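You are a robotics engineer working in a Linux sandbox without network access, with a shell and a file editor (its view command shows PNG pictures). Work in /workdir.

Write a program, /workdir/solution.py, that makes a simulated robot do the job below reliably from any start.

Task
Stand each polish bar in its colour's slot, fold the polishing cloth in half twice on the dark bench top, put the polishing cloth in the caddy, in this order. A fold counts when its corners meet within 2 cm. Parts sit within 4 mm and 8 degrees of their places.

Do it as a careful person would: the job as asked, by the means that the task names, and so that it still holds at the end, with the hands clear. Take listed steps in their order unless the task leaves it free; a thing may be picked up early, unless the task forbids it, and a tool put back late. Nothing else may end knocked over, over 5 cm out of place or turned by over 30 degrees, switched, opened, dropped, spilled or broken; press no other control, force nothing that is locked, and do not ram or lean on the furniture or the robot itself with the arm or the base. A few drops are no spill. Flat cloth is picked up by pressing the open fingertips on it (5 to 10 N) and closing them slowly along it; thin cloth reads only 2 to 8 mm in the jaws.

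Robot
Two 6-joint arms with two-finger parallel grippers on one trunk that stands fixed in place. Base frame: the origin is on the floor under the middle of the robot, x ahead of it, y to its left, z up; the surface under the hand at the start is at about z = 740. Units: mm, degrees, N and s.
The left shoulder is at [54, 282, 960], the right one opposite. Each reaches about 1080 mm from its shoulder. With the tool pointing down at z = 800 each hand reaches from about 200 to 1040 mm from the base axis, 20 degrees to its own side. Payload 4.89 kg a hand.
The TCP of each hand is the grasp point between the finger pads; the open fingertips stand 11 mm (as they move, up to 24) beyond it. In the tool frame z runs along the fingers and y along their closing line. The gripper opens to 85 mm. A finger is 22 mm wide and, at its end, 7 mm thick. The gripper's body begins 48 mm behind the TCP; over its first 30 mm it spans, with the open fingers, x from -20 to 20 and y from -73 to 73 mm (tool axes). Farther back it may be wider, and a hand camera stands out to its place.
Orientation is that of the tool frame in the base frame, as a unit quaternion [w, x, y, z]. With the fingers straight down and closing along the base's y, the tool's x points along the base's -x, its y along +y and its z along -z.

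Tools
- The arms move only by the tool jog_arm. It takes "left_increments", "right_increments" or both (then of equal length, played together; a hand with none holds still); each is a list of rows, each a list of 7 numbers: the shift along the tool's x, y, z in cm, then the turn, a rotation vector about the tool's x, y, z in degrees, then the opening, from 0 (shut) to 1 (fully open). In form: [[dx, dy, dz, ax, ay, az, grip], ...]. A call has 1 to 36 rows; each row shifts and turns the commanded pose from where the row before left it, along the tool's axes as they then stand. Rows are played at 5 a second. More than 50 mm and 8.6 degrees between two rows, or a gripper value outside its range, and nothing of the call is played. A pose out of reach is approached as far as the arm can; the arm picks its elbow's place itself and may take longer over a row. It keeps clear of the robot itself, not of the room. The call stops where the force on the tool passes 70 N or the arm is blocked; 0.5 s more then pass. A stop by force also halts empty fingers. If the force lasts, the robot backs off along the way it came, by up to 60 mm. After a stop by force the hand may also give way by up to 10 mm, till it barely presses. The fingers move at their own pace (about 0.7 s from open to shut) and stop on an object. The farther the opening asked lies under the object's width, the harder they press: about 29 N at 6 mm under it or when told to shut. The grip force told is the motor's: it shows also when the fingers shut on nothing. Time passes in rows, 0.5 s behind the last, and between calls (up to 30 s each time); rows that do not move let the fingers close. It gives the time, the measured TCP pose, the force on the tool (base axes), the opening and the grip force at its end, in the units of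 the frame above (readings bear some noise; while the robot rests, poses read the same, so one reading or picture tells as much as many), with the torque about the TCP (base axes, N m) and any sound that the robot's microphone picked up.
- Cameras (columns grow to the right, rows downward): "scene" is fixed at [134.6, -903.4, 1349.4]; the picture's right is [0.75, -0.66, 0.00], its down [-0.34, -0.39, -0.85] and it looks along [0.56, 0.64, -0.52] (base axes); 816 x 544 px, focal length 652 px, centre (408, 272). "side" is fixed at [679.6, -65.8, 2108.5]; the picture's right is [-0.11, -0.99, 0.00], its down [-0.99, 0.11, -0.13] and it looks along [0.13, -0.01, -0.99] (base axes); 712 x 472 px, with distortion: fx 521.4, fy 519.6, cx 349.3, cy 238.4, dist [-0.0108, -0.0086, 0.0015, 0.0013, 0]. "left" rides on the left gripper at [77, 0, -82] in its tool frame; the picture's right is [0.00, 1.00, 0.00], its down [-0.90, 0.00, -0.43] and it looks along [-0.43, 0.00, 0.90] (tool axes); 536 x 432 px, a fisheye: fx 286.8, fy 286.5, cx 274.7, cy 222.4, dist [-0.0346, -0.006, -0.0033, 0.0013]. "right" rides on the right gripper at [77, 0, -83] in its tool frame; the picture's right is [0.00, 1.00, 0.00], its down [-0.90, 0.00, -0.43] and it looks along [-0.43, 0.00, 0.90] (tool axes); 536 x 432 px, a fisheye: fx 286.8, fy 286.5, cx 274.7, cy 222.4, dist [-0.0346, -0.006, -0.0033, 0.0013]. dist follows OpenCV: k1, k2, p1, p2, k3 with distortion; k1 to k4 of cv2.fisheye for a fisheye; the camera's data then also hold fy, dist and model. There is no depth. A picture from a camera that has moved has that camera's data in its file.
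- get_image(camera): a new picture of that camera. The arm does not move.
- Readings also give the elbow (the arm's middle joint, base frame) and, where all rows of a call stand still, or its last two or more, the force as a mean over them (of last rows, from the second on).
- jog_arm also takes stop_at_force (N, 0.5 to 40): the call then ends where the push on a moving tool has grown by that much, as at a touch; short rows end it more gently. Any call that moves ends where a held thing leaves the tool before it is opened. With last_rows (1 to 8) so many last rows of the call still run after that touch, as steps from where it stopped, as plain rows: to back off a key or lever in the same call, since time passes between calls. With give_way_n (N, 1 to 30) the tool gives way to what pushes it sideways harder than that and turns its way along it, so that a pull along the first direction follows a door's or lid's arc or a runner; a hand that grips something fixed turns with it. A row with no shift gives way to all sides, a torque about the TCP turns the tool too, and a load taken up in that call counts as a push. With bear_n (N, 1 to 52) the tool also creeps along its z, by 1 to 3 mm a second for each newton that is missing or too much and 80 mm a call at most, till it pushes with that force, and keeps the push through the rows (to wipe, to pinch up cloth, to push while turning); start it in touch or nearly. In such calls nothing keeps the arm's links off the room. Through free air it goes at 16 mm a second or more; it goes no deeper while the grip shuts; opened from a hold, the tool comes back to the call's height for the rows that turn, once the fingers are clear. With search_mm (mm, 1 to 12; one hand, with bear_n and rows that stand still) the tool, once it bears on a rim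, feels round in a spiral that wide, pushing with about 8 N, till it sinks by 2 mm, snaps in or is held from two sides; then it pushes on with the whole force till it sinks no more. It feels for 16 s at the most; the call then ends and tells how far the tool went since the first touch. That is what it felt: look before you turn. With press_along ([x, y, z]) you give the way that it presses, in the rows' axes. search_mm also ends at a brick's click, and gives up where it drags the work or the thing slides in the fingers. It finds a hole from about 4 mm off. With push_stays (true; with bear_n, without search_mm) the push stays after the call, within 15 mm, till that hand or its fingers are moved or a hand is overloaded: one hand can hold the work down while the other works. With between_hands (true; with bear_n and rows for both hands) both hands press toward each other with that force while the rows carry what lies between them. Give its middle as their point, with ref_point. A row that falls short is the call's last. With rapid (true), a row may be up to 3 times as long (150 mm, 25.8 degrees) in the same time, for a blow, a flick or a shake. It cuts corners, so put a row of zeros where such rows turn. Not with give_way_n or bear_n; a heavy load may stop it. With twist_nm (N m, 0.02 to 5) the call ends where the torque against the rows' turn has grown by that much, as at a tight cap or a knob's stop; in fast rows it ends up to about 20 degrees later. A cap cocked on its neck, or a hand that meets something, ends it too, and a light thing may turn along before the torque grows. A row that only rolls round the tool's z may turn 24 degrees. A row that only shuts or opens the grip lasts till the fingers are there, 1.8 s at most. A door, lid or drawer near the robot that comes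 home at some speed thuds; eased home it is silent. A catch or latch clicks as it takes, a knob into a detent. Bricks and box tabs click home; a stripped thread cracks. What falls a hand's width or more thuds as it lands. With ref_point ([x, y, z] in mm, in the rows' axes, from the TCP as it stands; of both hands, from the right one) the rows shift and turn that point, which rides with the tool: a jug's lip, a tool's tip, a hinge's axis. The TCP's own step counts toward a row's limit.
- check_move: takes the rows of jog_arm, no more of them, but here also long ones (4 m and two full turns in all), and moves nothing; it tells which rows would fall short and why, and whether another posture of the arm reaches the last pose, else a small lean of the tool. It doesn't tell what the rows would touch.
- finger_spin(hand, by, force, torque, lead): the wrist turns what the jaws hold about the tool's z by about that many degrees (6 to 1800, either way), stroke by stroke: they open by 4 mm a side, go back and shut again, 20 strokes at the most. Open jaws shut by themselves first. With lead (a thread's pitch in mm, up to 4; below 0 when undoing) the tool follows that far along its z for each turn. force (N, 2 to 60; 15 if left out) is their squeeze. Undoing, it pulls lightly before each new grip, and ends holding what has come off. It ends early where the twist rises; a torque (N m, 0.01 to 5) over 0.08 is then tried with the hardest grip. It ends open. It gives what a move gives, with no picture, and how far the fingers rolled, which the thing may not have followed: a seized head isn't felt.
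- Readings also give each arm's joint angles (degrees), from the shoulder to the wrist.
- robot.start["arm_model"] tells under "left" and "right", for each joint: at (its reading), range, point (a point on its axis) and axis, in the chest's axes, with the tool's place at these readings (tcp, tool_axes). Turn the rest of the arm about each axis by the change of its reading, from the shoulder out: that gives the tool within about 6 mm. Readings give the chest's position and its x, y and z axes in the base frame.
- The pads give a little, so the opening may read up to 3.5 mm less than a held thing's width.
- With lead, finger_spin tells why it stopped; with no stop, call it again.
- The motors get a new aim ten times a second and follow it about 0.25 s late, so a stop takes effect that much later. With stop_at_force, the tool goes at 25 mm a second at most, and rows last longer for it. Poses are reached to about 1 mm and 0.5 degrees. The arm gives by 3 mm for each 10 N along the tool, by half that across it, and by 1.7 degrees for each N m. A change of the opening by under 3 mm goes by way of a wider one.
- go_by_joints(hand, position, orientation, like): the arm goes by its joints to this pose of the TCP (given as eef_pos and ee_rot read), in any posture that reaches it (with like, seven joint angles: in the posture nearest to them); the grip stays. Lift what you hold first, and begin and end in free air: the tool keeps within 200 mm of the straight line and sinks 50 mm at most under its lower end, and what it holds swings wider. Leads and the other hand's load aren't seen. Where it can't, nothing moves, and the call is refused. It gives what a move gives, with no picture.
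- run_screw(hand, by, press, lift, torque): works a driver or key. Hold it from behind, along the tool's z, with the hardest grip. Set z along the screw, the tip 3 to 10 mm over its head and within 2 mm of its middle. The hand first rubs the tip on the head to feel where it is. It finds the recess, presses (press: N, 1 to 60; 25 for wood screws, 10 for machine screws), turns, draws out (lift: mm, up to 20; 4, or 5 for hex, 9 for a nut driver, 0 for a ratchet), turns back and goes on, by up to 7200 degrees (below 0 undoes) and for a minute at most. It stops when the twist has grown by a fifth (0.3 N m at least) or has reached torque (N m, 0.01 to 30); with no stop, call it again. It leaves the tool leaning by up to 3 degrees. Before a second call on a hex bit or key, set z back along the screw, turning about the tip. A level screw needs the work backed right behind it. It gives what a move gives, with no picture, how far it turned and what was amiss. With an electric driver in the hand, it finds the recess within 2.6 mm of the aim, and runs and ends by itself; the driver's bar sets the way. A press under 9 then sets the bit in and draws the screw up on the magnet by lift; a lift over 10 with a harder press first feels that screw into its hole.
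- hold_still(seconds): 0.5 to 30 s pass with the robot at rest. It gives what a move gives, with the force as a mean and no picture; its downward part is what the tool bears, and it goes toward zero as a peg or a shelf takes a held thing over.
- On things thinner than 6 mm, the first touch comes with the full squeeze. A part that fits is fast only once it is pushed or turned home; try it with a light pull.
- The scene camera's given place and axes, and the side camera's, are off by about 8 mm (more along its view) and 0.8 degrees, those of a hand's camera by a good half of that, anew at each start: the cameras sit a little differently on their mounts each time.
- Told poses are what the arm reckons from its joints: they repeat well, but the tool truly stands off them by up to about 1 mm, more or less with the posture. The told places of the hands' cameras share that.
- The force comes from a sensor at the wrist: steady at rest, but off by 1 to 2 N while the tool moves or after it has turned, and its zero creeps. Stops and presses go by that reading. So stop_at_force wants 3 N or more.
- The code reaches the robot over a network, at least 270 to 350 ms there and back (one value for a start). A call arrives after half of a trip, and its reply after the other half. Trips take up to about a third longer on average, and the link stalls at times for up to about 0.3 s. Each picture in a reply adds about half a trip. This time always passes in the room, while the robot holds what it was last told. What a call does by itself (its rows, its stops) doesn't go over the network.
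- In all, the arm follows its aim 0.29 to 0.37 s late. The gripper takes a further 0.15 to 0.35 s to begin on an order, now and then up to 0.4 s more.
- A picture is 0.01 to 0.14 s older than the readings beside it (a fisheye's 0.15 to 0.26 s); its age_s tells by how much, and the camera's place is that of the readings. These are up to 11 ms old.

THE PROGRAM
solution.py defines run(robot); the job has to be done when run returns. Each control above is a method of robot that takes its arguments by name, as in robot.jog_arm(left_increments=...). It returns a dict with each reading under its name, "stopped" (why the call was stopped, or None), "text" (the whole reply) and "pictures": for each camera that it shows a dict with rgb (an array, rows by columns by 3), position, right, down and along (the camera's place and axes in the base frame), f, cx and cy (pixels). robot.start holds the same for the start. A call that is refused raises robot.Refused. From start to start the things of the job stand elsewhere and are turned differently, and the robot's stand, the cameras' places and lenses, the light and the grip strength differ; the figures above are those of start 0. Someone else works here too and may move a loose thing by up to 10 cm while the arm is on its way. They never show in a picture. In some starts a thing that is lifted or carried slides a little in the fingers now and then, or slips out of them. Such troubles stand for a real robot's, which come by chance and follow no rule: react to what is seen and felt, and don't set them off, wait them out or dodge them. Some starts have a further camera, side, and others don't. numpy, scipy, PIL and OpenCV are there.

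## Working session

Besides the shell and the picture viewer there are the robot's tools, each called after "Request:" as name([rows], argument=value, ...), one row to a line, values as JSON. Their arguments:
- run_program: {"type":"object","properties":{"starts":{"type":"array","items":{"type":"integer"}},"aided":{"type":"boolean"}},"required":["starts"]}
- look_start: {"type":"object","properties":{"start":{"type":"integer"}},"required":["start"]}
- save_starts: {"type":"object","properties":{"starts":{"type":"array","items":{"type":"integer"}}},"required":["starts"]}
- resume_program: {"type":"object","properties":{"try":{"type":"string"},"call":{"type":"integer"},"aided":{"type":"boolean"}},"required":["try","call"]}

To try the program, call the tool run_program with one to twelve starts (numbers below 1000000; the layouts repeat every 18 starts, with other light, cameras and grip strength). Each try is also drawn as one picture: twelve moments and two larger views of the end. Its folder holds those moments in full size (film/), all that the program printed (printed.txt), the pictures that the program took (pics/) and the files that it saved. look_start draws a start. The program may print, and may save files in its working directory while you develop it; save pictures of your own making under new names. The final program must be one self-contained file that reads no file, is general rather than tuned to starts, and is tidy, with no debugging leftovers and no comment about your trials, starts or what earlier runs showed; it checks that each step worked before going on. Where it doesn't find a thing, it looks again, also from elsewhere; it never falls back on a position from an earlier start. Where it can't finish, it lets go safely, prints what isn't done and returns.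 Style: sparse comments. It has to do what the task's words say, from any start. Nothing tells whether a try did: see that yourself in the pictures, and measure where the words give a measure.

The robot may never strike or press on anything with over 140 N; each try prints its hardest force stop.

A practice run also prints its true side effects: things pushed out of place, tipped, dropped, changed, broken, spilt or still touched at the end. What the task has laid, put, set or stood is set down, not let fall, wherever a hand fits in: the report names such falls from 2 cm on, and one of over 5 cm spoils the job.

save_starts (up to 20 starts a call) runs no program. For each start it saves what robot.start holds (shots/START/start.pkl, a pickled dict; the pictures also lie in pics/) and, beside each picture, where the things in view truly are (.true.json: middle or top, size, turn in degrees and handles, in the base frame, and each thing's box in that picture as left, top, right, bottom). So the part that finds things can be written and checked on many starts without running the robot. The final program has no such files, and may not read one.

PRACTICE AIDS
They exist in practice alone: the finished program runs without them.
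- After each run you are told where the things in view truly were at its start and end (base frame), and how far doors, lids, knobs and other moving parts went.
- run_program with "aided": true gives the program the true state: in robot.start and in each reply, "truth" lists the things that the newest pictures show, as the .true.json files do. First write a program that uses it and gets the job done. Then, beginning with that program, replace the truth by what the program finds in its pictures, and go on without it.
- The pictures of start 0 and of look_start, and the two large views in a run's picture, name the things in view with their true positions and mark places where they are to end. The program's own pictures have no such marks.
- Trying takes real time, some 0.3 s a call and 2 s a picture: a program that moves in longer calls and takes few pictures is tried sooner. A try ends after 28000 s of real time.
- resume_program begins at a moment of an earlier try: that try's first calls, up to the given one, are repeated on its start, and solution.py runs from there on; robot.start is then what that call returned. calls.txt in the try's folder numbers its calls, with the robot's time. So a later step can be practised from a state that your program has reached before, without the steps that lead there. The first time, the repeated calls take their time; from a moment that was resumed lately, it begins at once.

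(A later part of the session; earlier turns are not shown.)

```bash
cd /workdir && wc -l src/*.py dev/*.py && cat src/a_geom.py src/c_arms.py
```

```text
   207 src/a_geom.py
   281 src/b_fit.py
   126 src/c_arms.py
   384 src/d_bars.py
    88 src/e_shape.py
   333 src/f_cloth.py
    20 dev/cam.py
    92 dev/core0.py
    31 dev/e1.py
    23 dev/e2.py
    30 dev/e3.py
    21 dev/e4.py
   104 dev/harness.py
     8 dev/m1.py
    13 dev/m2.py
    25 dev/m3.py
    66 dev/m4.py
    71 dev/m5.py
     4 dev/m6.py
    44 dev/mock.py
    10 dev/mont.py
    40 dev/off.py
     6 dev/rk.py
    10 dev/shapes.py
     6 dev/sheet.py
    10 dev/sum.py
     9 dev/sum2.py
    21 dev/t1.py
    17 dev/t10.py
    16 dev/t11.py
    20 dev/t12.py
    31 dev/t2.py
    16 dev/t3.py
    27 dev/t4.py
    16 dev/t5.py
    27 dev/t6.py
    17 dev/t7.py
    12 dev/t8.py
    20 dev/t9.py
    13 dev/tile.py
    41 dev/x1.py
    78 dev/x2.py
     4 dev/x3.py
     9 dev/x4.py
  2447 total
"""Pack the polishing kit: bars into their slots, cloth spread, folded twice and laid in the caddy."""
import itertools

import cv2
import numpy as np
from scipy import ndimage
from scipy.optimize import least_squares, linear_sum_assignment
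from scipy.spatial.transform import Rotation

HANDS = ("left", "right")
UP = np.array([0.0, 0.0, 1.0])
BENCH = 740.0

COLOURS = ("black", "brown", "white", "green", "blue", "red")
TONES = {  # log(red / green), log(blue / green) and their spreads
    "black": (0.05, -0.03, 0.12, 0.12), "brown": (0.38, -0.36, 0.09, 0.15), "white": (0.03, -0.07, 0.11, 0.14),
    "green": (-0.48, -0.45, 0.24, 0.24), "blue": (-0.31, 0.42, 0.2, 0.26), "red": (1.02, -0.1, 0.42, 0.24),
    "wood": (0.29, -0.42, 0.16, 0.22), "bench": (0.0, 0.0, 0.08, 0.1),
}

BAR, BAR_ROUNDING = np.array([36.0, 26.0, 75.0]), 2.5
CADDY = np.array([274.0, 224.0, 36.0])  # its x points to the row of slots
CADDY_FLOOR = 8.0
TRAY_X, TRAY = -23.0, np.array([212.0, 208.0])
SLOT_X, SLOT = 109.5, np.array([39.0, 29.0])
SLOT_YS = 35.0 * np.arange(2.5, -3, -1)


class Failure(Exception):
    pass


# ---------------------------------------------------------------- geometry

def unit(v):
    v = np.asarray(v, float)
    return v / np.maximum(np.linalg.norm(v, axis=-1, keepdims=True), 1e-9)


def heading(degrees):
    a = np.radians(degrees)
    return np.array([np.cos(a), np.sin(a), 0.0])


def bearing(v):
    return float(np.degrees(np.arctan2(v[1], v[0])))


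def wrap(degrees, period=360.0):
    return (degrees + period / 2) % period - period / 2


def dist(a, b):
    return float(np.linalg.norm(np.asarray(a, float) - b))


def at(xy, z):
    return np.array([xy[0], xy[1], z], float)


def turn(vector):
    return Rotation.from_rotvec(vector, degrees=True).as_matrix()


def rotvec(R):
    return Rotation.from_matrix(R).as_rotvec(degrees=True)


def tool(yaw=0.0, lean=0.0, roll=0.0):
    """Fingers down, the camera looking along heading yaw; lean swings them toward it, roll to its left."""
    return turn(yaw * UP) @ turn([roll, 0, 0]) @ turn([0, -lean, 0]) @ np.diag([-1.0, 1.0, -1.0])


def tip_length(width):
    return float(np.interp(width, [0, 20, 42, 60, 85], [24, 23.6, 21.6, 18.5, 11]))


def box_points(xs, ys, zs):
    return np.array(list(itertools.product(xs, ys, zs)), float)


# ---------------------------------------------------------------- pictures

class View:
    """A picture of a hand camera with the tool pose at which it was taken."""

    def __init__(self, hand, picture, tcp, axes, width, error):
        self.hand, self.tcp, self.axes, self.width = hand, tcp, axes, width
        self.rgb = np.ascontiguousarray(picture["rgb"], np.uint8)
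        self.focal = np.array([picture["f"], picture.get("fy", picture["f"])])
        self.centre = np.array([picture["cx"], picture["cy"]])
        self.fisheye = picture.get("model") == "fisheye"
        self.k = np.array(picture.get("dist", np.zeros(5)), float)
        frame = np.column_stack([picture["right"], picture["down"], picture["along"]])
        self.told = np.array(picture["position"], float), Rotation.from_matrix(frame).as_matrix()
        self.correct(error)
        self.colour = cv2.GaussianBlur(self.rgb.astype(np.float32), (0, 0), 0.7)
        self.tones = self._tones()
        self._maps = {}

    def corrected(self, error):
        position, frame = self.told
        return position + frame @ error[:3], frame @ turn(error[3:])

    def correct(self, error):
        self.position, self.frame = self.corrected(error)
        self.clear = self._clear_mask()

    def _radius(self, theta):
        t = theta * theta
        return theta * (1 + t * (self.k[0] + t * (self.k[1] + t * (self.k[2] + t * self.k[3]))))

    def project(self, points, pose=None):
        position, frame = pose or (self.position, self.frame)
        c = (np.asarray(points, float) - position) @ frame
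        r = np.maximum(np.hypot(c[..., 0], c[..., 1]), 1e-9)
        theta = np.minimum(np.arctan2(r, c[..., 2]), 1.5)
        radius = self._radius(theta) if self.fisheye else np.tan(theta)
        return self.centre + self.focal * c[..., :2] * (radius / r)[..., None]

    def local_rays(self, pixels):
        m = (np.asarray(pixels, float) - self.centre) / self.focal
        r = np.maximum(np.hypot(m[..., 0], m[..., 1]), 1e-9)
        theta = r.copy() if self.fisheye else np.arctan(r)
        for _ in range(8 * self.fisheye):
            theta += r - self._radius(theta)
        return np.concatenate([m * (np.sin(theta) / r)[..., None], np.cos(theta)[..., None]], -1)

    def rays(self, pixels):
        return self.local_rays(pixels) @ self.frame.T

    def on_level(self, pixels, z):
        d = self.rays(pixels)
        return self.position + d * ((z - self.position[2]) / np.minimum(d[..., 2], -1e-3))[..., None]

    def outline(self, points):
        """Pixel outline of the convex hull of the points."""
        a, b = np.triu_indices(len(points), 1)
        t = np.linspace(0, 1, 5)[:, None, None]
        pixels = self.project(points[a] * t + points[b] * (1 - t)).reshape(-1, 2)
        return cv2.convexHull(np.round(pixels).astype(np.int32))

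    def _clear_mask(self):
        clear = np.zeros(self.rgb.shape[:2], np.uint8)
        cv2.circle(clear, self.centre.astype(int).tolist(), int(0.99 * self.focal[0]), 1, -1)
        w, tip = self.width / 2, tip_length(self.width)
        parts = [box_points((-38, 32), (-40, 40), (-70, -52))]
        for s in (-1, 1):
            parts.append(box_points((-13, 13), (s * (w - 1), s * (w + 16)), (tip + 1.5, tip - 42)))
            parts.append(np.vstack([box_points((-19, 19), (s * w, s * (w + 33)), (tip - 30, tip - 50)),
                                    box_points((-22, 22), (s * 8, s * 76), (-62, -72))]))
        for part in parts:
            cv2.fillConvexPoly(clear, self.outline(self.tcp + part @ self.axes.T), 0)
        return clear

    def _tones(self):
        """Red and blue against green, and lightness, as logarithms relative to the bench top."""
        log = np.log(self.colour + 4)
        pixels = self.project(Plan((660, -560), (1020, 560), 8).points(BENCH))
        seen = self.sample(log, pixels)[self.sees(pixels)]
        seen = seen[(np.ptp(seen, axis=1) < 0.25) & (seen.mean(1) > 4.0)]
        log -= np.median(seen, 0) if len(seen) > 20 else np.float32(4.95)
        return np.dstack([log[..., 0] - log[..., 1], log[..., 2] - log[..., 1], log.mean(2)])

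    def likeness(self, name):
        """How much each pixel looks like the named colour, from 0 to 1."""
        if name not in self._maps:
            red, blue, light = np.moveaxis(self.tones, -1, 0)
            if name == "cloth":
                value = np.clip((-blue - np.maximum(1.5 * red, -3 * red)) / 0.36, 0, 1) * (light > -1.3)
            else:
                r, b, r_spread, b_spread = TONES[name]
                value = np.exp(-0.5 * (((red - r) / r_spread) ** 2 + ((blue - b) / b_spread) ** 2) ** 2)
            if name == "black":
                value *= np.clip((-light - 0.15) / 0.35, 0, 1)
            elif name == "white":
                value *= np.clip((light - 1.5 * blue - 0.08) / 0.22, 0, 1)
            self._maps[name] = value.astype(np.float32)
        return self._maps[name]

    def sample(self, image, pixels):
        flat = np.asarray(pixels, np.float32).reshape(-1, 2)
        padded = np.pad(flat, ((0, 1024 - len(flat) % 1024), (0, 0))).reshape(-1, 1024, 2)
        values = cv2.remap(image, padded, None, cv2.INTER_LINEAR, borderValue=0)
        values = values.reshape(-1, *image.shape[2:])[:len(flat)]
        return values.reshape(*np.shape(pixels)[:-1], *image.shape[2:])

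    def sees(self, pixels):
        return self.sample(self.clear * 255, pixels) > 250


class Plan:
    """A raster over the bench as seen from above: rows run along x, columns along y."""

    def __init__(self, low, high, step):
        self.low, self.step = np.array(low, float), step
        self.xy = np.stack(np.meshgrid(*(np.arange(a, b, step) for a, b in zip(low, high)), indexing="ij"), -1)
        self.shape = self.xy.shape[:2]

    def points(self, z):
        return np.concatenate([self.xy, np.full((*self.shape, 1), z)], -1)

    def place(self, col_row):
        return self.low + np.asarray(col_row, float)[..., ::-1] * self.step

    def cell(self, xy):
        return ((np.asarray(xy, float)[..., :2] - self.low) / self.step)[..., ::-1]


# ---------------------------------------------------------------- arms

SIDE = {"left": 1.0, "right": -1.0}
OTHER = {"left": "right", "right": "left"}
SHOULDER = {hand: np.array([60.0, 420.0 * side, 960.0]) for hand, side in SIDE.items()}
TRAVEL_Z = 925.0


def pose(point, yaw=0.0, lean=0.0, roll=0.0):
    return np.array([*point, yaw, lean, roll], float)


def shifted(p, offset):
    return p + np.array([*offset, 0, 0, 0])


def raised(p, z):
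    return shifted(p, (0, 0, max(z - p[2], 0)))


def parked(hand, yaw):
    return pose((560, 480 * SIDE[hand], 1000), np.clip(yaw, -90, 90))


def angles_of(axes, near_yaw=0.0):
    yaw, roll, pitch = Rotation.from_matrix(axes @ tool()).as_euler("ZXY", degrees=True)
    return near_yaw + wrap(yaw - near_yaw), -pitch, roll


def reach_margin(hand, p):
    """Millimetres of stretch, or degrees of joint travel, that the arm has left at this pose."""
    side, axes = SIDE[hand], tool(*p[3:6])
    wrist = p[:3] - 242 * axes[:, 2] - SHOULDER[hand]
    azimuth = bearing(wrist) + side * np.degrees(np.arcsin(min(134 / np.hypot(*wrist[:2]), 1)))
    normal = heading(azimuth + 90)
    link = unit(np.cross(axes[:, 2], normal))
    stretch = np.linalg.norm((wrist - 100 * link) @ np.column_stack([heading(azimuth), UP]))
    spin = np.degrees(np.arctan2(axes[:, 1] @ link, -axes[:, 0] @ link))
    tilt = np.degrees(np.arcsin(abs(axes[:, 2] @ normal)))
    return min(800 - stretch, stretch - 210, 160 - abs(spin), 165 - abs(p[3] - azimuth), 65 - tilt)


def reaches(hand, *poses):
    return all(reach_margin(hand, p) > 0 for p in poses)


class Arms:
    """Moves the hands through poses (x, y, z, yaw, lean, roll); a seventh number is the opening in mm."""

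    def __init__(self, robot):
        self.robot = robot
        self.errors = {hand: np.zeros(6) for hand in HANDS}
        self.pose = {hand: np.zeros(6) for hand in HANDS}
        self._note(robot.start)
        self.opening = {hand: min(self.width(hand), 85.0) for hand in HANDS}

    def _note(self, reply):
        self.reply = reply
        for hand in HANDS:
            w, *vector = reply[hand + "_ee_rot"]
            axes = Rotation.from_quat([*vector, w]).as_matrix()
            self.pose[hand] = pose(reply[hand + "_eef_pos"], *angles_of(axes, self.pose[hand][3]))

    def width(self, hand):
        return float(self.reply[hand + "_gripper_width"])

    def force(self, hand):
        return np.array(self.reply[hand + "_wrist_force"], float)

    def axes(self, hand):
        return tool(*self.pose[hand][3:])

    def move(self, paths, step=42.0, spin=8.0, least=1, **options):
        """Plays the hands' paths together; returns why the robot stopped early, or None."""
        now = {hand: np.append(self.pose[hand], self.opening[hand]) for hand in paths}
        rows = {hand: [] for hand in paths}
        for k in range(max(map(len, paths.values()))):
            goals = {hand: np.append(path[min(k, len(path) - 1)], now[hand][6])[:7] for hand, path in paths.items()}
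            count = int(np.ceil(max(least, *(dist(goals[h][:3], now[h][:3]) / step for h in paths),
                                    *(np.abs(goals[h] - now[h])[3:6].sum() / spin for h in paths))))
            for hand in paths:
                for a, b in itertools.pairwise(np.linspace(now[hand], goals[hand], count + 1)):
                    axes = tool(*a[3:6])
                    rows[hand].append([*((b - a)[:3] @ axes / 10), *rotvec(axes.T @ tool(*b[3:6])), np.clip(b[6] / 85, 0, 1)])
            now = goals
        total = len(next(iter(rows.values())))
        for part in np.array_split(np.arange(total), -(-total // 36)):
            chunk = {hand: np.array(rows[hand])[part] for hand in paths}
            self._note(self.robot.jog_arm(**{h + "_increments": c.tolist() for h, c in chunk.items()}, **options))
            self.opening.update({hand: 85 * c[-1, 6] for hand, c in chunk.items()})
            if self.reply["stopped"]:
                return self.reply["stopped"]
        return None

    def go(self, hand, *path, **options):
        return self.move({hand: path}, **options)

    def grip(self, hand, opening):
        return self.go(hand, np.append(self.pose[hand], opening))

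    def route(self, hand, goal, height=TRAVEL_Z):
        """Up, across and down to the goal; the high parts are drawn in where the arm is too short."""
        corners = []
        for end in (self.pose[hand], goal):
            corner = raised(end[:6], height)
            for _ in range(40):
                if reaches(hand, corner):
                    break
                corner = shifted(corner, -4 * heading(bearing(corner[:3] - SHOULDER[hand])))
            corners.append(np.append(corner, end[6:]))
        return [*corners, goal]

    def travel(self, goals, height=TRAVEL_Z, park=True, **options):
        goals = dict(goals)
        if park and len(goals) == 1:
            (hand, goal), = goals.items()
            idle = OTHER[hand]
            if SIDE[idle] * (self.pose[idle][1] - goal[1]) < 420:
                goals[idle] = parked(idle, self.pose[idle][3])
        return self.move({hand: self.route(hand, goal, height) for hand, goal in goals.items()}, **options)

    def look(self, hand):
        picture = self.robot.get_image(camera=hand)["pictures"][hand]
        return View(hand, picture, self.pose[hand][:3].copy(), self.axes(hand), self.width(hand), self.errors[hand])
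```

```bash
cd /workdir && cat src/f_cloth.py
```

```text
# ---------------------------------------------------------------- handling the cloth

CLOTH = np.array([298.0, 328.0])
OVERHANG = 23.0  # the cloth is slid this far past the bench's edge, where the jaws can take it flat
TOE_IN, TAKING, LANDING, TRAILING = 15.0, 65.0, 55.0, -40.0


class Mishap(Exception):
    """The cloth has left a hand, or an arm did not get to its place."""


def holding(hand, point, roll=0.0, opening=0.0, turned=0.0, lean=TOE_IN):
    """The pose with the fingertips at this point and the camera outward, swung forward by roll or as the reach needs."""
    yaw, options = turned - 90 * SIDE[hand], []
    for tilt in range(0, max(int(70 - roll), 1), 3):
        axes = turn([0, -tilt, 0]) @ tool(yaw, lean, roll * SIDE[hand])
        options.append(np.append(pose(point - tip_length(opening) * axes[:, 2], *angles_of(axes, yaw)), opening))
        if reach_margin(hand, options[-1]) > 3:
            break
    return max(options, key=lambda p: reach_margin(hand, p))


class Cloth:
    def __init__(self, bench):
        self.bench, self.arms, self.edge = bench, bench.arms, bench.edge
        self.holders, self.near = [], None
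        self.side = -np.sign(bench.caddy.centre[1])
        self.inner, self.outer = HANDS[::-1] if self.side > 0 else HANDS

    def middle(self, span, y=0.0):
        """The place nearest to y at which two hands this far apart work clear of the caddy."""
        return self.side * max((self.side * self.bench.caddy.corners()[:, 1]).max() + 115 + span / 2, self.side * y)

    def tips(self, hand):
        return self.arms.pose[hand][:3] + tip_length(self.arms.width(hand)) * self.arms.axes(hand)[:, 2]

    def holds(self, hand):
        return 0.6 < self.arms.width(hand) < 20

    def follow(self, *steps, **options):
        """Moves the hands through the steps together, and makes sure that they still hold the cloth."""
        stop = self.arms.move({hand: [step[hand] for step in steps] for hand in steps[0]}, **options)
        held, self.holders = self.holders, list(filter(self.holds, self.holders))
        if held != self.holders:
            note('SLIP', held, self.holders)
            raise Mishap
        return stop

    def approach(self, goals):
        self.arms.travel(goals, 860, park=not self.holders)
        if any(dist(self.arms.pose[hand][:3], goal[:3]) > 15 for hand, goal in goals.items()):
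            note('SHORT', goals)
            raise Mishap

    def shape(self, views):
        x, y = max(self.near[0], self.edge), self.near[1]
        shape = Shape(views, Plan((self.edge - 80, y - 400), (x + 420, y + 400), 1.5))
        draw_shape(self, shape, views)
        return shape

    def search(self):
        self.let_go(self.holders)
        for offset in (None, (0, 0, 0), (40, 80, 30)):
            if offset:
                self.bench.survey(SURVEY[:2] + SURVEY[-1:], offset)
            shape, self.bench.views = Shape(self.bench.views, Plan((self.edge - 40, -750), (1350, 750), 4)), []
            if shape.found:
                self.near = shape.near()
                return
        raise Failure("the cloth was not found")

    def look(self, hands=HANDS, width=300.0, depths=(-0.5,)):
        """The cloth as seen from over its front side, moved on by the depths as shares of the camera's height."""
        height, aside = (320, max(width / 2 - 60, 90)) if len(hands) > 1 else (440, -15)
        for _ in range(4):
            if self.near is None:
                self.search()
            views, before = [], self.near
            for depth in depths:
                roll = max(-40 * depth, 0)
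                x, z = min(before[0] + depth * height + 1.6 * roll, 880), BENCH + height - 92
                goals = {h: holding(h, (x, before[1] + SIDE[h] * aside, z), roll, 85, lean=5) for h in hands}
                self.arms.travel(goals, park=not self.holders)
                views += [self.arms.look(hand) for hand in hands]
            shape = self.shape(views)
            self.near = shape.near() if shape.found else None
            if shape.found and abs(self.near[0] - before[0] - 25) < 100 and abs(self.near[1] - before[1]) < 70:
                return shape
        raise Failure("the cloth could not be made out")

    def tow(self, spots, pivot, goal, turned=0.0):
        """Slides the cloth under shut fingertips till the pivot is at the goal; a hand that holds it goes along."""
        arms, along = self.arms, {}
        for hand in self.holders:
            start = self.tips(hand)
            span = start[:2] + (goal[0] - pivot[0], 0) - goal
            along[hand] = start, at(goal + unit(span) * min(np.linalg.norm(span), dist(start[:2], pivot)), start[2])

        def step(t, z):
            spin, poses = turn(t * turned * UP)[:2, :2], {}
            for hand, spot in spots.items():
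                x, y = pivot + t * (goal - pivot) + spin @ (spot - pivot)
                poses[hand] = holding(hand, (max(x, self.edge + 14), y, BENCH + z[hand]), turned=(t - 0.5) * turned, lean=0)
            return poses

        def level(z):
            return dict.fromkeys(spots, z)

        self.approach(step(0, level(75)))
        self.follow(step(0, level(18)), step=20)
        rest = {hand: arms.force(hand)[2] for hand in spots}
        self.follow(step(0, level(1)), step=5)
        z = {hand: 1 - np.clip(0.3 * (5 - arms.force(hand)[2] + rest[hand]), -8, 3) for hand in spots}
        note('press', *z.values())
        self.follow(*(step(t, z) | {h: holding(h, a + t * (b - a), TRAILING) for h, (a, b) in along.items()}
                      for t in np.linspace(0, 1, 2 + int(abs(turned) / 10))), step=13, spin=4)
        self.follow(step(1, level(70)), step=24)
        self.near = self.near + goal - pivot

    def clamp(self, ys):
        """Shuts the jaws flat on the cloth where it stands out over the edge; returns whether all of them hold it."""
        def step(x, height, opening):
            return {hand: holding(hand, (self.edge + x, y, BENCH + height), TAKING, opening) for hand, y in ys.items()}

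        self.approach(step(-70, 6, 70))
        if not self.follow(step(-3, 6, 70), step=14):
            self.follow(step(-3, 6, 0), least=6)
            dbg(self.arms, ys)
            if all(map(self.holds, ys)):
                self.holders += list(ys)
                return True
            self.follow(step(-3, 6, 40), least=4)
        self.follow(step(-70, 6, 40), step=14)
        return False

    def let_go(self, hands, opening=16):
        """Opens the jaws a little and draws them off the cloth the way they point."""
        hands, self.holders = list(hands), [hand for hand in self.holders if hand not in hands]
        steps = [{}, {}, {}]
        for hand in hands:
            back = -tool(self.arms.pose[hand][3], 0, self.arms.pose[hand][5])[:, 2]
            lift, away = 0.3 * opening * np.hypot(*back[:2]) * UP, 30 * unit(back * (1, 1, 0.4))
            for step, offset in zip(steps, (lift, lift + away, lift + 1.3 * away + 60 * UP)):
                step[hand] = np.append(shifted(self.arms.pose[hand], offset), opening)
        for step in steps * bool(hands):
            if self.follow(step, step=20, least=4):
                self.follow(step, step=10)

    def line(self, x, height, span, roll=0.0, y=None):
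        """Both hands side by side."""
        y = self.middle(span) if y is None else y
        return {h: holding(h, (self.edge + x, y + SIDE[h] * span / 2, BENCH + height), roll) for h in HANDS}

    def draw_on(self, span, length, far):
        """Lets the cloth hang before the bench and draws it over the edge, which smooths its free end."""
        self.follow(self.line(-70, length + 25, span), self.line(-70, 130, span), self.line(far, 110, span, TRAILING / 2), step=26)
        self.near = np.array([self.edge + 10, self.middle(span)])

    def lay_down(self, span, far):
        self.follow(self.line(far + 45, 55, span, TRAILING), self.line(far + 70, 11, span, TRAILING), step=18)

    def lay_from_one(self):
        """Hangs the cloth over the bench and draws it out."""
        hand, = self.holders
        start, run = np.array([self.edge + 20, self.middle(300) - 90 * SIDE[hand]]), np.array([330, 240 * SIDE[hand]])
        here = self.tips(hand)
        self.arms.travel({OTHER[hand]: parked(OTHER[hand], 90 * SIDE[hand])}, park=False)
        self.follow({hand: holding(hand, here + (10, 0, 70), 40)}, {hand: holding(hand, at(here + (50, 0, 0), BENCH + 300))},
                    *({hand: holding(hand, at(start + t * run, BENCH + 450 - 370 * t), TRAILING * t)} for t in (0, 0.33, 0.67, 1)), step=30)
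        self.near = start + 0.2 * run

    def lay_from_two(self):
        """Stretches the cloth between the hands and lays it out; the hand that has held it longer lets go."""
        here = {hand: self.tips(hand) for hand in HANDS}
        span = max(dist(here["left"][:2], here["right"][:2]) - 8, 110)
        y = (here["left"][1] + here["right"][1]) / 2
        lifted = {h: holding(h, at(here[h], BENCH + 110), 40 * (h == self.holders[1])) for h in HANDS}
        self.follow(lifted, self.line(40, 370, span, y=y), step=28)
        self.follow(self.line(40, 370, 430, y=y), step=2.5, stop_at_force=4)
        span = dist(*map(self.tips, HANDS)) - 10
        length = float(np.interp(span, (200, 270, 310, 370), (340, 315, 290, 250)))
        note('stretched', span + 10)
        self.follow(self.line(40, 370, span, y=y), step=10)
        self.draw_on(span, length, length - 95)
        self.lay_down(span, length - 95)
        self.let_go(self.holders[:1], 30)

    def spread(self):
        """Takes the tip that trails behind, hand after hand, till two neighbouring corners are held and the cloth lies open."""
        laid = not self.holders
        for _ in range(40):
            try:
                if self.holders and not laid:
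                    self.lay_from_two() if len(self.holders) > 1 else self.lay_from_one()
                hand, laid = OTHER[self.holders[0]] if self.holders else self.outer, True
                shape = self.look([hand])
                corners, flaws = shape.front()
                if flaws.max() < 25 and 270 < dist(*corners) < 350 and shape.area > 0.7 * CLOTH.prod():
                    return self.let_go(self.holders, 30)
                tip = shape.extreme(180 - 10 * SIDE[hand])
                goal = np.array([self.edge - OVERHANG - 4, self.middle(0, tip[1])])
                for holder in self.holders:
                    goal[1] += SIDE[hand] * max(130 - SIDE[hand] * (goal[1] - self.tips(holder)[1]), 0)
                if abs(tip[0] - goal[0]) > 10 or abs(tip[1] - goal[1]) > 30:
                    self.tow({hand: shape.inside((max(tip[0] + 50, self.edge + 25), tip[1]), 14)}, tip, goal)
                else:
                    laid = not self.clamp({hand: shape.inside((self.edge - 10, tip[1]), 10)[1]})
            except Mishap:
                laid = False
        raise Failure("the cloth could not be spread out")

    def present(self, width):
        """Slides the cloth's front side out over the edge; returns its corners and their flaws, or None."""
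        least = np.inf
        for attempt in range(4):
            corners, flaws = self.look(width=width).front()
            across, pivot, least = corners[0] - corners[1], corners.mean(0), np.minimum(least, flaws)
            note('front', corners, flaws, TC())
            if flaws.max() > 35 or abs(np.linalg.norm(across) - width) > 45:
                return None
            goal = np.array([self.edge - OVERHANG, self.middle(width - 60, pivot[1])])
            if np.abs(corners[:, 0] - goal[0] + 2).max() < 6 + 3 * attempt and abs(pivot[1] - goal[1]) < 20:
                return corners, least
            onward = heading(bearing(across) - 90)[:2] * max(50, self.edge + 25 - corners[:, 0].min())
            spots = {h: corner + onward - 35 * SIDE[h] * unit(across) for h, corner in zip(HANDS, corners)}
            self.tow(spots if width > 220 else {self.inner: pivot + 1.3 * onward}, pivot, goal, 90 - bearing(across))
        return None

    def fold(self, width, length=None, tolerance=np.inf):
        """Takes the front side, draws the cloth onto the bench and brings that side back onto the trailing one.

        Returns the cloth's width and length, or None. Where corners are flawed, the cloth is only turned over."""
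        front = self.present(width)
        if front is None:
            return None
        corners, flaws = front
        width = dist(*corners)
        length = length or CLOTH[int(width < CLOTH.mean())]
        ys = {hand: corner[1] - SIDE[hand] * (19 + 1.3 * max(flaw - 7, 0)) for hand, corner, flaw in zip(HANDS, corners, flaws)}
        if not self.clamp(ys):
            return None
        offsets = np.array([self.tips(hand)[:2] for hand in HANDS]) - corners - (2, 0)
        note('offsets', offsets)
        span, y, run = ys["left"] - ys["right"], np.mean(list(ys.values())), length - 2 * offsets[:, 0].mean()
        self.follow(self.line(5, 45, span, 55, y), self.line(30, 130, span, 25, y), self.line(30, length, span), step=26)
        self.draw_on(span, length, length - 48)
        self.follow(self.line(48 + run / 2, 10 + 0.4 * run, span), step=20)
        shape = self.shape([self.arms.look(hand) for hand in HANDS])
        if not shape.found:
            raise Mishap
        ends, end_flaws = shape.front()
        note('ends', ends, end_flaws, width, dist(*ends), TC())
        if max(*flaws, *end_flaws, abs(dist(*ends) - width) / 2) > tolerance:
            self.lay_down(span, length - 55)
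            self.let_go(HANDS, 30)
            return None
        goals = (ends + offsets).mean(0) + np.outer((1, -1), unit(np.subtract(*(ends + offsets)))) * span / 2
        self.follow(*({h: holding(h, at(goal + (ahead * run, 0), BENCH + 11 + rise * run), roll) for h, goal in zip(HANDS, goals)}
                      for ahead, rise, roll in ((0.45, 0.39, 5), (0.3, 0.31, 30), (0.12, 0.15, 50), (0, 0, LANDING))), step=14)
        dbg(self.arms, HANDS)
        self.let_go(HANDS)
        self.near = ends.mean(0)
        return width, length

    def check_fold(self, width, length):
        """The cloth's shape if it lies halved with no layer standing out, else None."""
        shape = self.look(width=width, depths=(0, length / 640))
        sides, wanted = np.array(shape.box()[0]), np.sort([width, length / 2])
        note('CHECK', sides, wanted, shape.area / sides.prod(), gaps(), TC())
        return shape if (np.abs(sides - wanted + 3) < 15).all() and shape.area > 0.88 * sides.prod() else None

    def turn_strip(self, shape):
        """Turns the once folded cloth end on."""
        skew = wrap(shape.box()[1] - 90, 180)
        spots = {hand: shape.centre + 122 * SIDE[hand] * heading(90 + skew)[:2] for hand in HANDS}
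        goal = np.array([self.edge + 165, self.middle(180)])
        self.tow(spots, shape.centre, goal, -90 * self.side - skew)
        self.near = goal - (165, 0)

    def put_away(self, width, length):
        """Takes the folded cloth beside its corners and lays it out in the tray; returns whether it got there."""
        bench, hand = self.bench, self.inner
        locate_caddy(bench, hand)
        front = self.present(width)
        if front is None or not self.clamp({hand: front[0][HANDS.index(self.outer), 1] - 40 * self.side}):
            return False
        here, tray = self.tips(hand), bench.caddy.world([TRAY_X, 0, CADDY_FLOOR - CADDY[2] / 2])
        offset, free = at(front[0].mean(0) + (length / 2, 0) - here[:2], 0), length - OVERHANG

        def over(way, ahead, height, roll):
            return holding(hand, tray - turn(way * UP) @ offset + ahead * heading(way) + height * UP, roll, turned=way)

        def ease(way):
            poses = over(way, 0, 18, 26), over(way, free - 10, free + 100, 0)
            return min(clearance(poses[0], 16, bench.things()), 10) - abs(way) / 45 - 50 * (not reaches(hand, *poses))

        way = max(wrap(bench.caddy.yaw + 90 * np.arange(4)), key=ease)
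        note('way', way, ease(way))
        self.follow(*({hand: holding(hand, here + (x, 0, z), roll)} for x, z, roll in ((8, 40, 55), (35, 125, 25), (70, free + 105, 0))),
                    {hand: over(way, free - 10, free + 100, 0)}, {hand: over(way, free - 10, free + 20, 0)}, step=22)
        dbg(self.arms, [hand])
        self.follow(*({hand: over(way, ahead * free, 9 + rise * free, roll)}
                      for ahead, rise, roll in ((0.7, 0.85, 10), (0.3, 0.45, 22), (0.08, 0.15, 26))), step=12)
        self.follow({hand: over(way, 0, 10, 26)}, step=5, stop_at_force=6)
        dbg(self.arms, [hand])
        self.let_go([hand], 18)
        self.arms.look(hand); note('IN TRAY', TC(), gaps())
        spot = tray + turn(way * UP) @ (14 - length / 2, self.side * (width / 2 - 16), 0)
        for z, step in ((70, 20), (22, 15), (3, 5), (100, 20)):
            self.follow({hand: holding(hand, at(spot, tray[2] + z), turned=way, lean=0)}, step=step)
        self.arms.look(hand); note('PATTED', TC(), gaps())
        return True

    def pack(self):
        for attempt in range(9):
            self.spread()
            note('OPEN', self.arms.robot.n, TC())
            try:
                size = self.fold(CLOTH.mean(), tolerance=11 + attempt)
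                shape = size and self.check_fold(*size)
                if shape:
                    note('FOLD1', self.arms.robot.n)
                    self.turn_strip(shape)
                    size = self.fold(*shape.box()[0])
                    shape = size and self.check_fold(*size)
                    note('FOLD2', self.arms.robot.n, bool(shape))
                    if shape and self.put_away(size[0], size[1] / 2 - 4):
                        return
            except Mishap:
                pass
        raise Failure("the cloth could not be folded")
```

```bash
cd /workdir && cat src/e_shape.py && cat dev/harness.py dev/m6.py dev/mock.py
```

```text
# ---------------------------------------------------------------- seeing the cloth

def fit_line(points):
    middle = points.mean(0)
    way = np.linalg.svd(points - middle, full_matrices=False)[2][0]
    return middle, way * np.sign(way @ (points[-1] - points[0]))


def cross(a, b):
    return a[0] * b[1] - a[1] * b[0]


def resampled(ring, step):
    """The closed outline, smoothed, counter-clockwise and in even steps."""
    if cv2.contourArea(ring.astype(np.float32), oriented=True) < 0:
        ring = ring[::-1]
    ring = ndimage.gaussian_filter1d(ring, 1.0, axis=0, mode="wrap")
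    ring = np.vstack([ring, ring[:1]])
    run = np.concatenate([[0], np.cumsum(np.linalg.norm(np.diff(ring, axis=0), axis=1))])
    return np.column_stack([np.interp(np.arange(0, run[-1], step), run, column) for column in ring.T])


class Shape:
    """The cloth from above; each spot is taken from the view that is most nearly over it."""

    def __init__(self, views, plan, level=BENCH + 1):
        self.plan, points = plan, plan.points(level)
        best, cloth = np.full(plan.shape, np.inf), np.zeros(plan.shape, bool)
        for view in views:
            pixels = view.project(points)
            slant = np.linalg.norm(plan.xy - view.position[:2], axis=-1) / (view.position[2] - level)
            better = view.sees(pixels) & (slant < best)
            cloth[better], best[better] = view.sample(view.likeness("cloth"), pixels[better]) > 0.5, slant[better]
        cloth = cv2.morphologyEx(cloth.astype(np.uint8), cv2.MORPH_OPEN, np.ones((3, 3), np.uint8))
        contours = cv2.findContours(cloth, cv2.RETR_EXTERNAL, cv2.CHAIN_APPROX_NONE)[0]
        self.area = max(map(cv2.contourArea, contours), default=0) * plan.step ** 2
        self.found = self.area > 3000
        if self.found:
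            contour = max(contours, key=cv2.contourArea)
            self.outline = resampled(plan.place(contour[:, 0]), 1.5)
            self.depth = plan.step * ndimage.distance_transform_edt(cv2.fillPoly(0 * cloth, [contour], 1))
            self.centre = plan.xy[self.depth > 0].mean(0)

    def near(self):
        """The middle of the side nearest the robot."""
        front = self.outline[self.outline[:, 0] < self.outline[:, 0].min() + 110]
        return np.array([front[:, 0].min(), (front[:, 1].min() + front[:, 1].max()) / 2])

    def extreme(self, way):
        return self.outline[(self.outline @ heading(way)[:2]).argmax()]

    def inside(self, wanted, margin):
        """The spot near the wanted one that has about this much cloth on all sides."""
        cost = np.linalg.norm((self.plan.xy - wanted) * (2, 1), axis=-1) + 4 * np.maximum(margin - self.depth, 0)
        return self.plan.xy[self.depth > 0][cost[self.depth > 0].argmin()]

    def corner(self, way):
        """The corner toward this bearing as its two sides give it, and a measure in mm of how spoilt it is."""
        point = self.extreme(way)
        for _ in range(3):
            ring = np.roll(self.outline, -np.linalg.norm(self.outline - point, axis=1).argmin(), 0)
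            (a, u), (b, v) = fit_line(ring[14:50]), fit_line(ring[-14:-50:-1])
            point = a + u * cross(b - a, v) / max(cross(u, v), 0.3)
        skew = abs(np.degrees(np.arctan2(cross(u, v), u @ v)) - 90)
        return point, np.linalg.norm(self.outline - point, axis=1).min() + max(skew - 14, 0)

    def front(self):
        """The left and the right one of the corners nearest the robot, and their flaws."""
        return map(np.array, zip(self.corner(135), self.corner(-135)))

    def box(self):
        """The sides of the smallest rectangle round the cloth, the shorter first, and the longer one's bearing."""
        _, sides, angle = cv2.minAreaRect(self.outline.astype(np.float32))
        return sorted(sides), angle + 90 * (sides[1] > sides[0])


def find_edge(views):
    """How far ahead the bench's front edge runs."""
    points, score = Plan((400, -150), (850, 350), 0.5).points(BENCH)[:, ::20], 0
    for view in views:
        pixels = view.project(points)
        colour, seen = view.sample(view.colour, pixels), view.sees(pixels)
        step = np.minimum(np.linalg.norm(colour[8:] - colour[:-8], axis=-1), 40)
        top = ndimage.uniform_filter1d(view.sample(view.likeness("bench"), pixels), 40, axis=0, origin=-20)[8:]
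        score = score + (step * top * seen[8:] * seen[:-8]).sum(1)
    return points[4:-4, 0, 0][ndimage.gaussian_filter1d(score, 3).argmax()]


# ---- dev harness
import os, pickle, time, traceback
_log = open('log.txt', 'a')
START = int(''.join(ch for ch in os.getcwd().split('start')[-1].split('_')[0] if ch.isdigit()) or 0)
TRUTH = {}
LIMIT = 2400
VIEWS = []
def _fmt(x):
    if isinstance(x, Box):
        t = TRUTH.get('caddy' if x.name == 'wood' else x.name + ' polish bar')
        s = f"{x.name}{x.centre.round(1).tolist()} yaw{x.yaw:.1f} q{x.quality:.2f}"
        if t: s += f" E{(x.centre - t['centre']).round(1).tolist()},{wrap(x.yaw - t['yaw'] - 90, 180):.1f},tilt{t.get('tilt')}"
        return s
    if isinstance(x, np.ndarray): return str(x.round(1).tolist())
    if isinstance(x, float): return f'{x:.2f}'
    return str(x)
def note(*a):
    print('   #', *map(_fmt, a), file=_log, flush=True)
class Spy:
    def __init__(s, robot):
        s.r = robot; s.start = robot.start; s.Refused = robot.Refused; s.n = 0; s.t0 = time.time(); s.take(robot.start)
    def take(s, r):
        for t in r.get('truth', []) or []:
            if 'centre' in t: TRUTH[t['name']] = t
    def jog_arm(s, **k):
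        if time.time() - s.t0 > LIMIT: raise RuntimeError('dev limit')
        r = s.r.jog_arm(**k); s.n += 1; s.take(r)
        o = {a: b for a, b in k.items() if 'incr' not in a}
        for h in HANDS:
            if h + '_increments' in k:
                print(f"[{s.n}] t={r['time']:.0f}/{time.time()-s.t0:.0f} {h[0]} n={len(k[h+'_increments'])} p={r[h+'_eef_pos']} F={r[h+'_wrist_force']} w={r[h+'_gripper_width']} gf={r[h+'_gripper_force']}".replace(', ', ','), o or '', (r['stopped'] or '')[:70], file=_log, flush=True)
        return r
    def get_image(s, **k):
        r = s.r.get_image(**k); s.n += 1; s.take(r)
        c = [(np.array(x['own_corners']).astype(int).tolist(), x['lies_open'], x['top_z']) for x in r.get('truth', []) or [] if 'cloth' in x['name']]
        print(f'[{s.n}] look', k['camera'], str(c).replace(', ', ','), file=_log, flush=True)
        s.shot = r
        return r
    def __getattr__(s, k): return getattr(s.r, k)
_look = Arms.look
def _spy_look(self, hand):
    v = _look(self, hand)
    with open('views.pkl', 'ab') as f:
        pickle.dump(dict(n=self.robot.n, hand=hand, picture=self.robot.shot['pictures'][hand], tcp=v.tcp, axes=v.axes, width=v.width, error=self.errors[hand].copy(), truth=self.robot.shot.get('truth')), f)
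    return v
Arms.look = _spy_look
def run(robot):
    try:
        main(Spy(robot))
    except Exception:
        note(traceback.format_exc()); print(traceback.format_exc()[-300:])
SHAPES = [0]
def draw_shape(cloth, shape, views):
    c = TRUTH.get('polishing cloth'); plan = shape.plan; pts = plan.points(BENCH + 1)
    im = np.zeros((*plan.shape, 3), np.uint8); best = np.full(plan.shape, np.inf)
    for v in views:
        px = v.project(pts); sl = np.linalg.norm(plan.xy - v.position[:2], axis=-1) / (v.position[2] - BENCH)
        m = v.sees(px) & (sl < best); im[m] = v.sample(v.rgb, px[m])[..., ::-1]; best[m] = sl[m]
    H, W = im.shape[:2]; F = lambda xy: tuple((np.array([W - 1, H - 1]) - np.round(plan.cell(xy))).astype(int).tolist())
    if shape.found: cv2.polylines(im, [np.round(plan.cell(shape.outline)).astype(np.int32)], True, (0, 0, 255), 1)
    im = im[::-1, ::-1].copy()
    if shape.found:
        for p, f in zip(*shape.front()):
            cv2.circle(im, F(p), 3, (255, 0, 255), -1); cv2.putText(im, f'{f:.0f}', F(p + (-25, 10)), 0, .5, (255, 255, 255), 1)
    if c:
        for k, q in enumerate(c['own_corners']):
            cv2.circle(im, F(q), 5, (0, 255, 0), 1); cv2.putText(im, f'{k}:{q[2]-740:.0f}', F(np.array(q[:2]) + (12 + 16 * k * (c['lies_open'] < .55), 20)), 0, .45, (0, 110, 0), 1)
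    x = F(shape.centre)[0] if shape.found else W / 2
    im = cv2.getRectSubPix(im, (330, 330), (float(x), H - 165.5))
    n = cloth.arms.robot.n
    cv2.putText(im, f"s{START} [{n}] A{shape.area / 1000:.0f} {''.join(h[0] for h in cloth.holders)}", (3, 14), 0, .5, (255, 255, 255), 1)
def do_bars(robot):
    arms = Arms(robot); bench = Bench(arms)
    bench.find_all(); note('EDGE', bench.edge)
    for name in COLOURS:
        note('=====', name)
        note(name, place_bar(bench, name))
    note('BARS DONE', robot.n)
    save_state(bench)
    return arms, bench
def save_state(bench):
    pickle.dump(dict(errors=bench.arms.errors, edge=bench.edge, caddy=(bench.caddy.centre, bench.caddy.yaw), slots=bench.slots), open('state.pkl', 'wb'))
def resume(robot, d):
    arms = Arms(robot); bench = Bench(arms)
    S = pickle.load(open('/workdir/runs/' + d + '/state.pkl', 'rb'))
    arms.errors.update(S['errors']); bench.caddy = make_caddy(*S['caddy']); bench.slots = S['slots']; bench.edge = S.get('edge', 595.0)
    bench.bars = {n: make_bar(n, bench.slot(n), bench.caddy.axes) for n in COLOURS}
    return arms, bench
def TC(): return np.array(TRUTH['polishing cloth']['own_corners'], float) if 'polishing cloth' in TRUTH else np.zeros((4, 3))
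def held(arms, hand, k):
    arms.look(hand)
    note('corner', k, 'in tool', (TC()[k] - arms.pose[hand][:3]) @ arms.axes(hand), 'w', arms.width(hand))
def dbg(arms, hands):
    for h in hands:
        arms.look(h); L = (TC() - arms.pose[h][:3]) @ arms.axes(h); k = np.linalg.norm(L - (0, 0, 20), axis=1).argsort()
        note('INTOOL', h, k[0], L[k[0]], k[1], L[k[1]], 'w', arms.width(h))
def true_k(tip, tol=9):
    e = np.linalg.norm(TC()[:, :2] - tip.point, axis=1)
    return int(e.argmin()) if e.min() < tol else None
def gaps():
    C = TC(); return ' '.join(f'{i}{j}:{dist(C[i], C[j]):.0f}' for i, j in itertools.combinations(range(4), 2))
def main(robot):
    arms, bench = do_bars(robot)
    Cloth(bench).pack()
    arms.travel({hand: np.append(pose((600, 330 * SIDE[hand], 1030)), 85) for hand in HANDS})
exec(open('/workdir/dev/off.py').read())
def note(*a): print('  #', *[np.round(x,1).tolist() if isinstance(x,(np.ndarray,float)) else x for x in a])
def dbg(*a): pass
def draw_shape(*a): pass
def gaps(): return ''
def TC(): return ''
V0=loadrun('runs/015_start12')[23]
class Fake:
    n=0
    def __init__(s):
        s.P={h:(np.array([600,300*SIDE[h],1000.]),tool()) for h in HANDS}; s.w=dict.fromkeys(HANDS,85.); s.start=s.reply(); s.poly=None; s.script=[]
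    def reply(s):
        r={'stopped':None}
        for h in HANDS:
            q=Rotation.from_matrix(s.P[h][1]).as_quat(); r[h+'_ee_rot']=[q[3],*q[:3]]; r[h+'_eef_pos']=s.P[h][0].tolist(); r[h+'_gripper_width']=max(s.w[h],1.5); r[h+'_wrist_force']=[0,0,0]
        return r
    def jog_arm(s,**k):
        s.n+=1
        for h in HANDS:
            rows=k.get(h+'_increments',[]); low=1e9; m=1e9
            if k.get('stop_at_force')==4: rows=rows[:2]
            for row in rows:
                assert np.linalg.norm(row[:3])<=5 and np.linalg.norm(row[3:6])<=8.6,row
                p,R=s.P[h]; s.P[h]=(p+R@row[:3]*10,R@turn(row[3:6])); s.w[h]=85*row[6]
                q=pose(s.P[h][0],*angles_of(s.P[h][1])); m=min(m,reach_margin(h,q))
            if rows: print(s.n,h[0],len(rows),q.round().astype(int).tolist(),round(s.w[h]),'margin',round(m),'!!!!!'*bool(m<0))
        return s.reply()
    def get_image(s,camera):
        p,R=s.P[camera]; F=R@np.array([[0,-.9031,-.4293],[1,0,0],[0,-.4293,.9031]])
        pic=dict(rgb=np.full((432,536,3),130,np.uint8),f=286.8,fy=286.5,cx=274.7,cy=222.4,model='fisheye',dist=[-0.0346,-0.006,-0.0033,0.0013],position=p+R@[77,0,-82],right=F[:,0],down=F[:,1],along=F[:,2])
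        v=View(camera,pic,p,R,85,np.zeros(6)); t=np.linspace(0,1,30)[:,None]; Q=np.array(s.script[0],float)
        pts=np.vstack([a+t*(b-a) for a,b in zip(Q,np.roll(Q,-1,0))]); px=v.project(np.c_[pts,np.full(len(pts),741)])
        cv2.fillPoly(pic['rgb'],[np.round(px*8).astype(np.int32)],(250,220,70),cv2.LINE_AA,3)
        return {'pictures':{camera:pic}}
E_=float(sys.argv[1]); cy=float(sys.argv[2]); cyaw=float(sys.argv[3])
r=Fake(); arms=Arms(r); bench=Bench(arms); bench.edge=E_; bench.caddy=make_caddy((E_+249-59*(cyaw>90),cy),cyaw); bench.slots=dict(zip(COLOURS,SLOT_YS))
bench.bars={n:make_bar(n,bench.slot(n),bench.caddy.axes) for n in COLOURS}
def locate_caddy(*a): pass
c=Cloth(bench); c.near=np.array([850.,280]); m=c.middle
def rect(x,y,d,w): return [(E_+x,y-w/2),(E_+x+d,y-w/2),(E_+x+d,y+w/2),(E_+x,y+w/2)]
def kite(x,y): return [(E_+x,y),(E_+x+120,y-70),(E_+x+200,y),(E_+x+120,y+70)]
r.script=[kite(210,280),kite(-27,280),kite(70,m(300)-50),kite(-27,m(300)-50),rect(10,m(300),298,328),rect(10,m(300),298,328),rect(-23,m(300),298,328),rect(20,m(300),150,328),rect(20,m(300),146,328),rect(0,m(180),328,146),rect(-23,m(180),328,146),rect(20,m(110),160,146),rect(20,m(110),160,146),rect(20,m(110),160,146),rect(-23,m(110),160,146)]
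def draw_shape(cl,shape,views): print('   SHAPE',len(r.script),shape.area,*[x.round(1).tolist() for x in shape.front()]); r.script.pop(0)
t=time.process_time(); c.pack(); print(time.process_time()-t)
```

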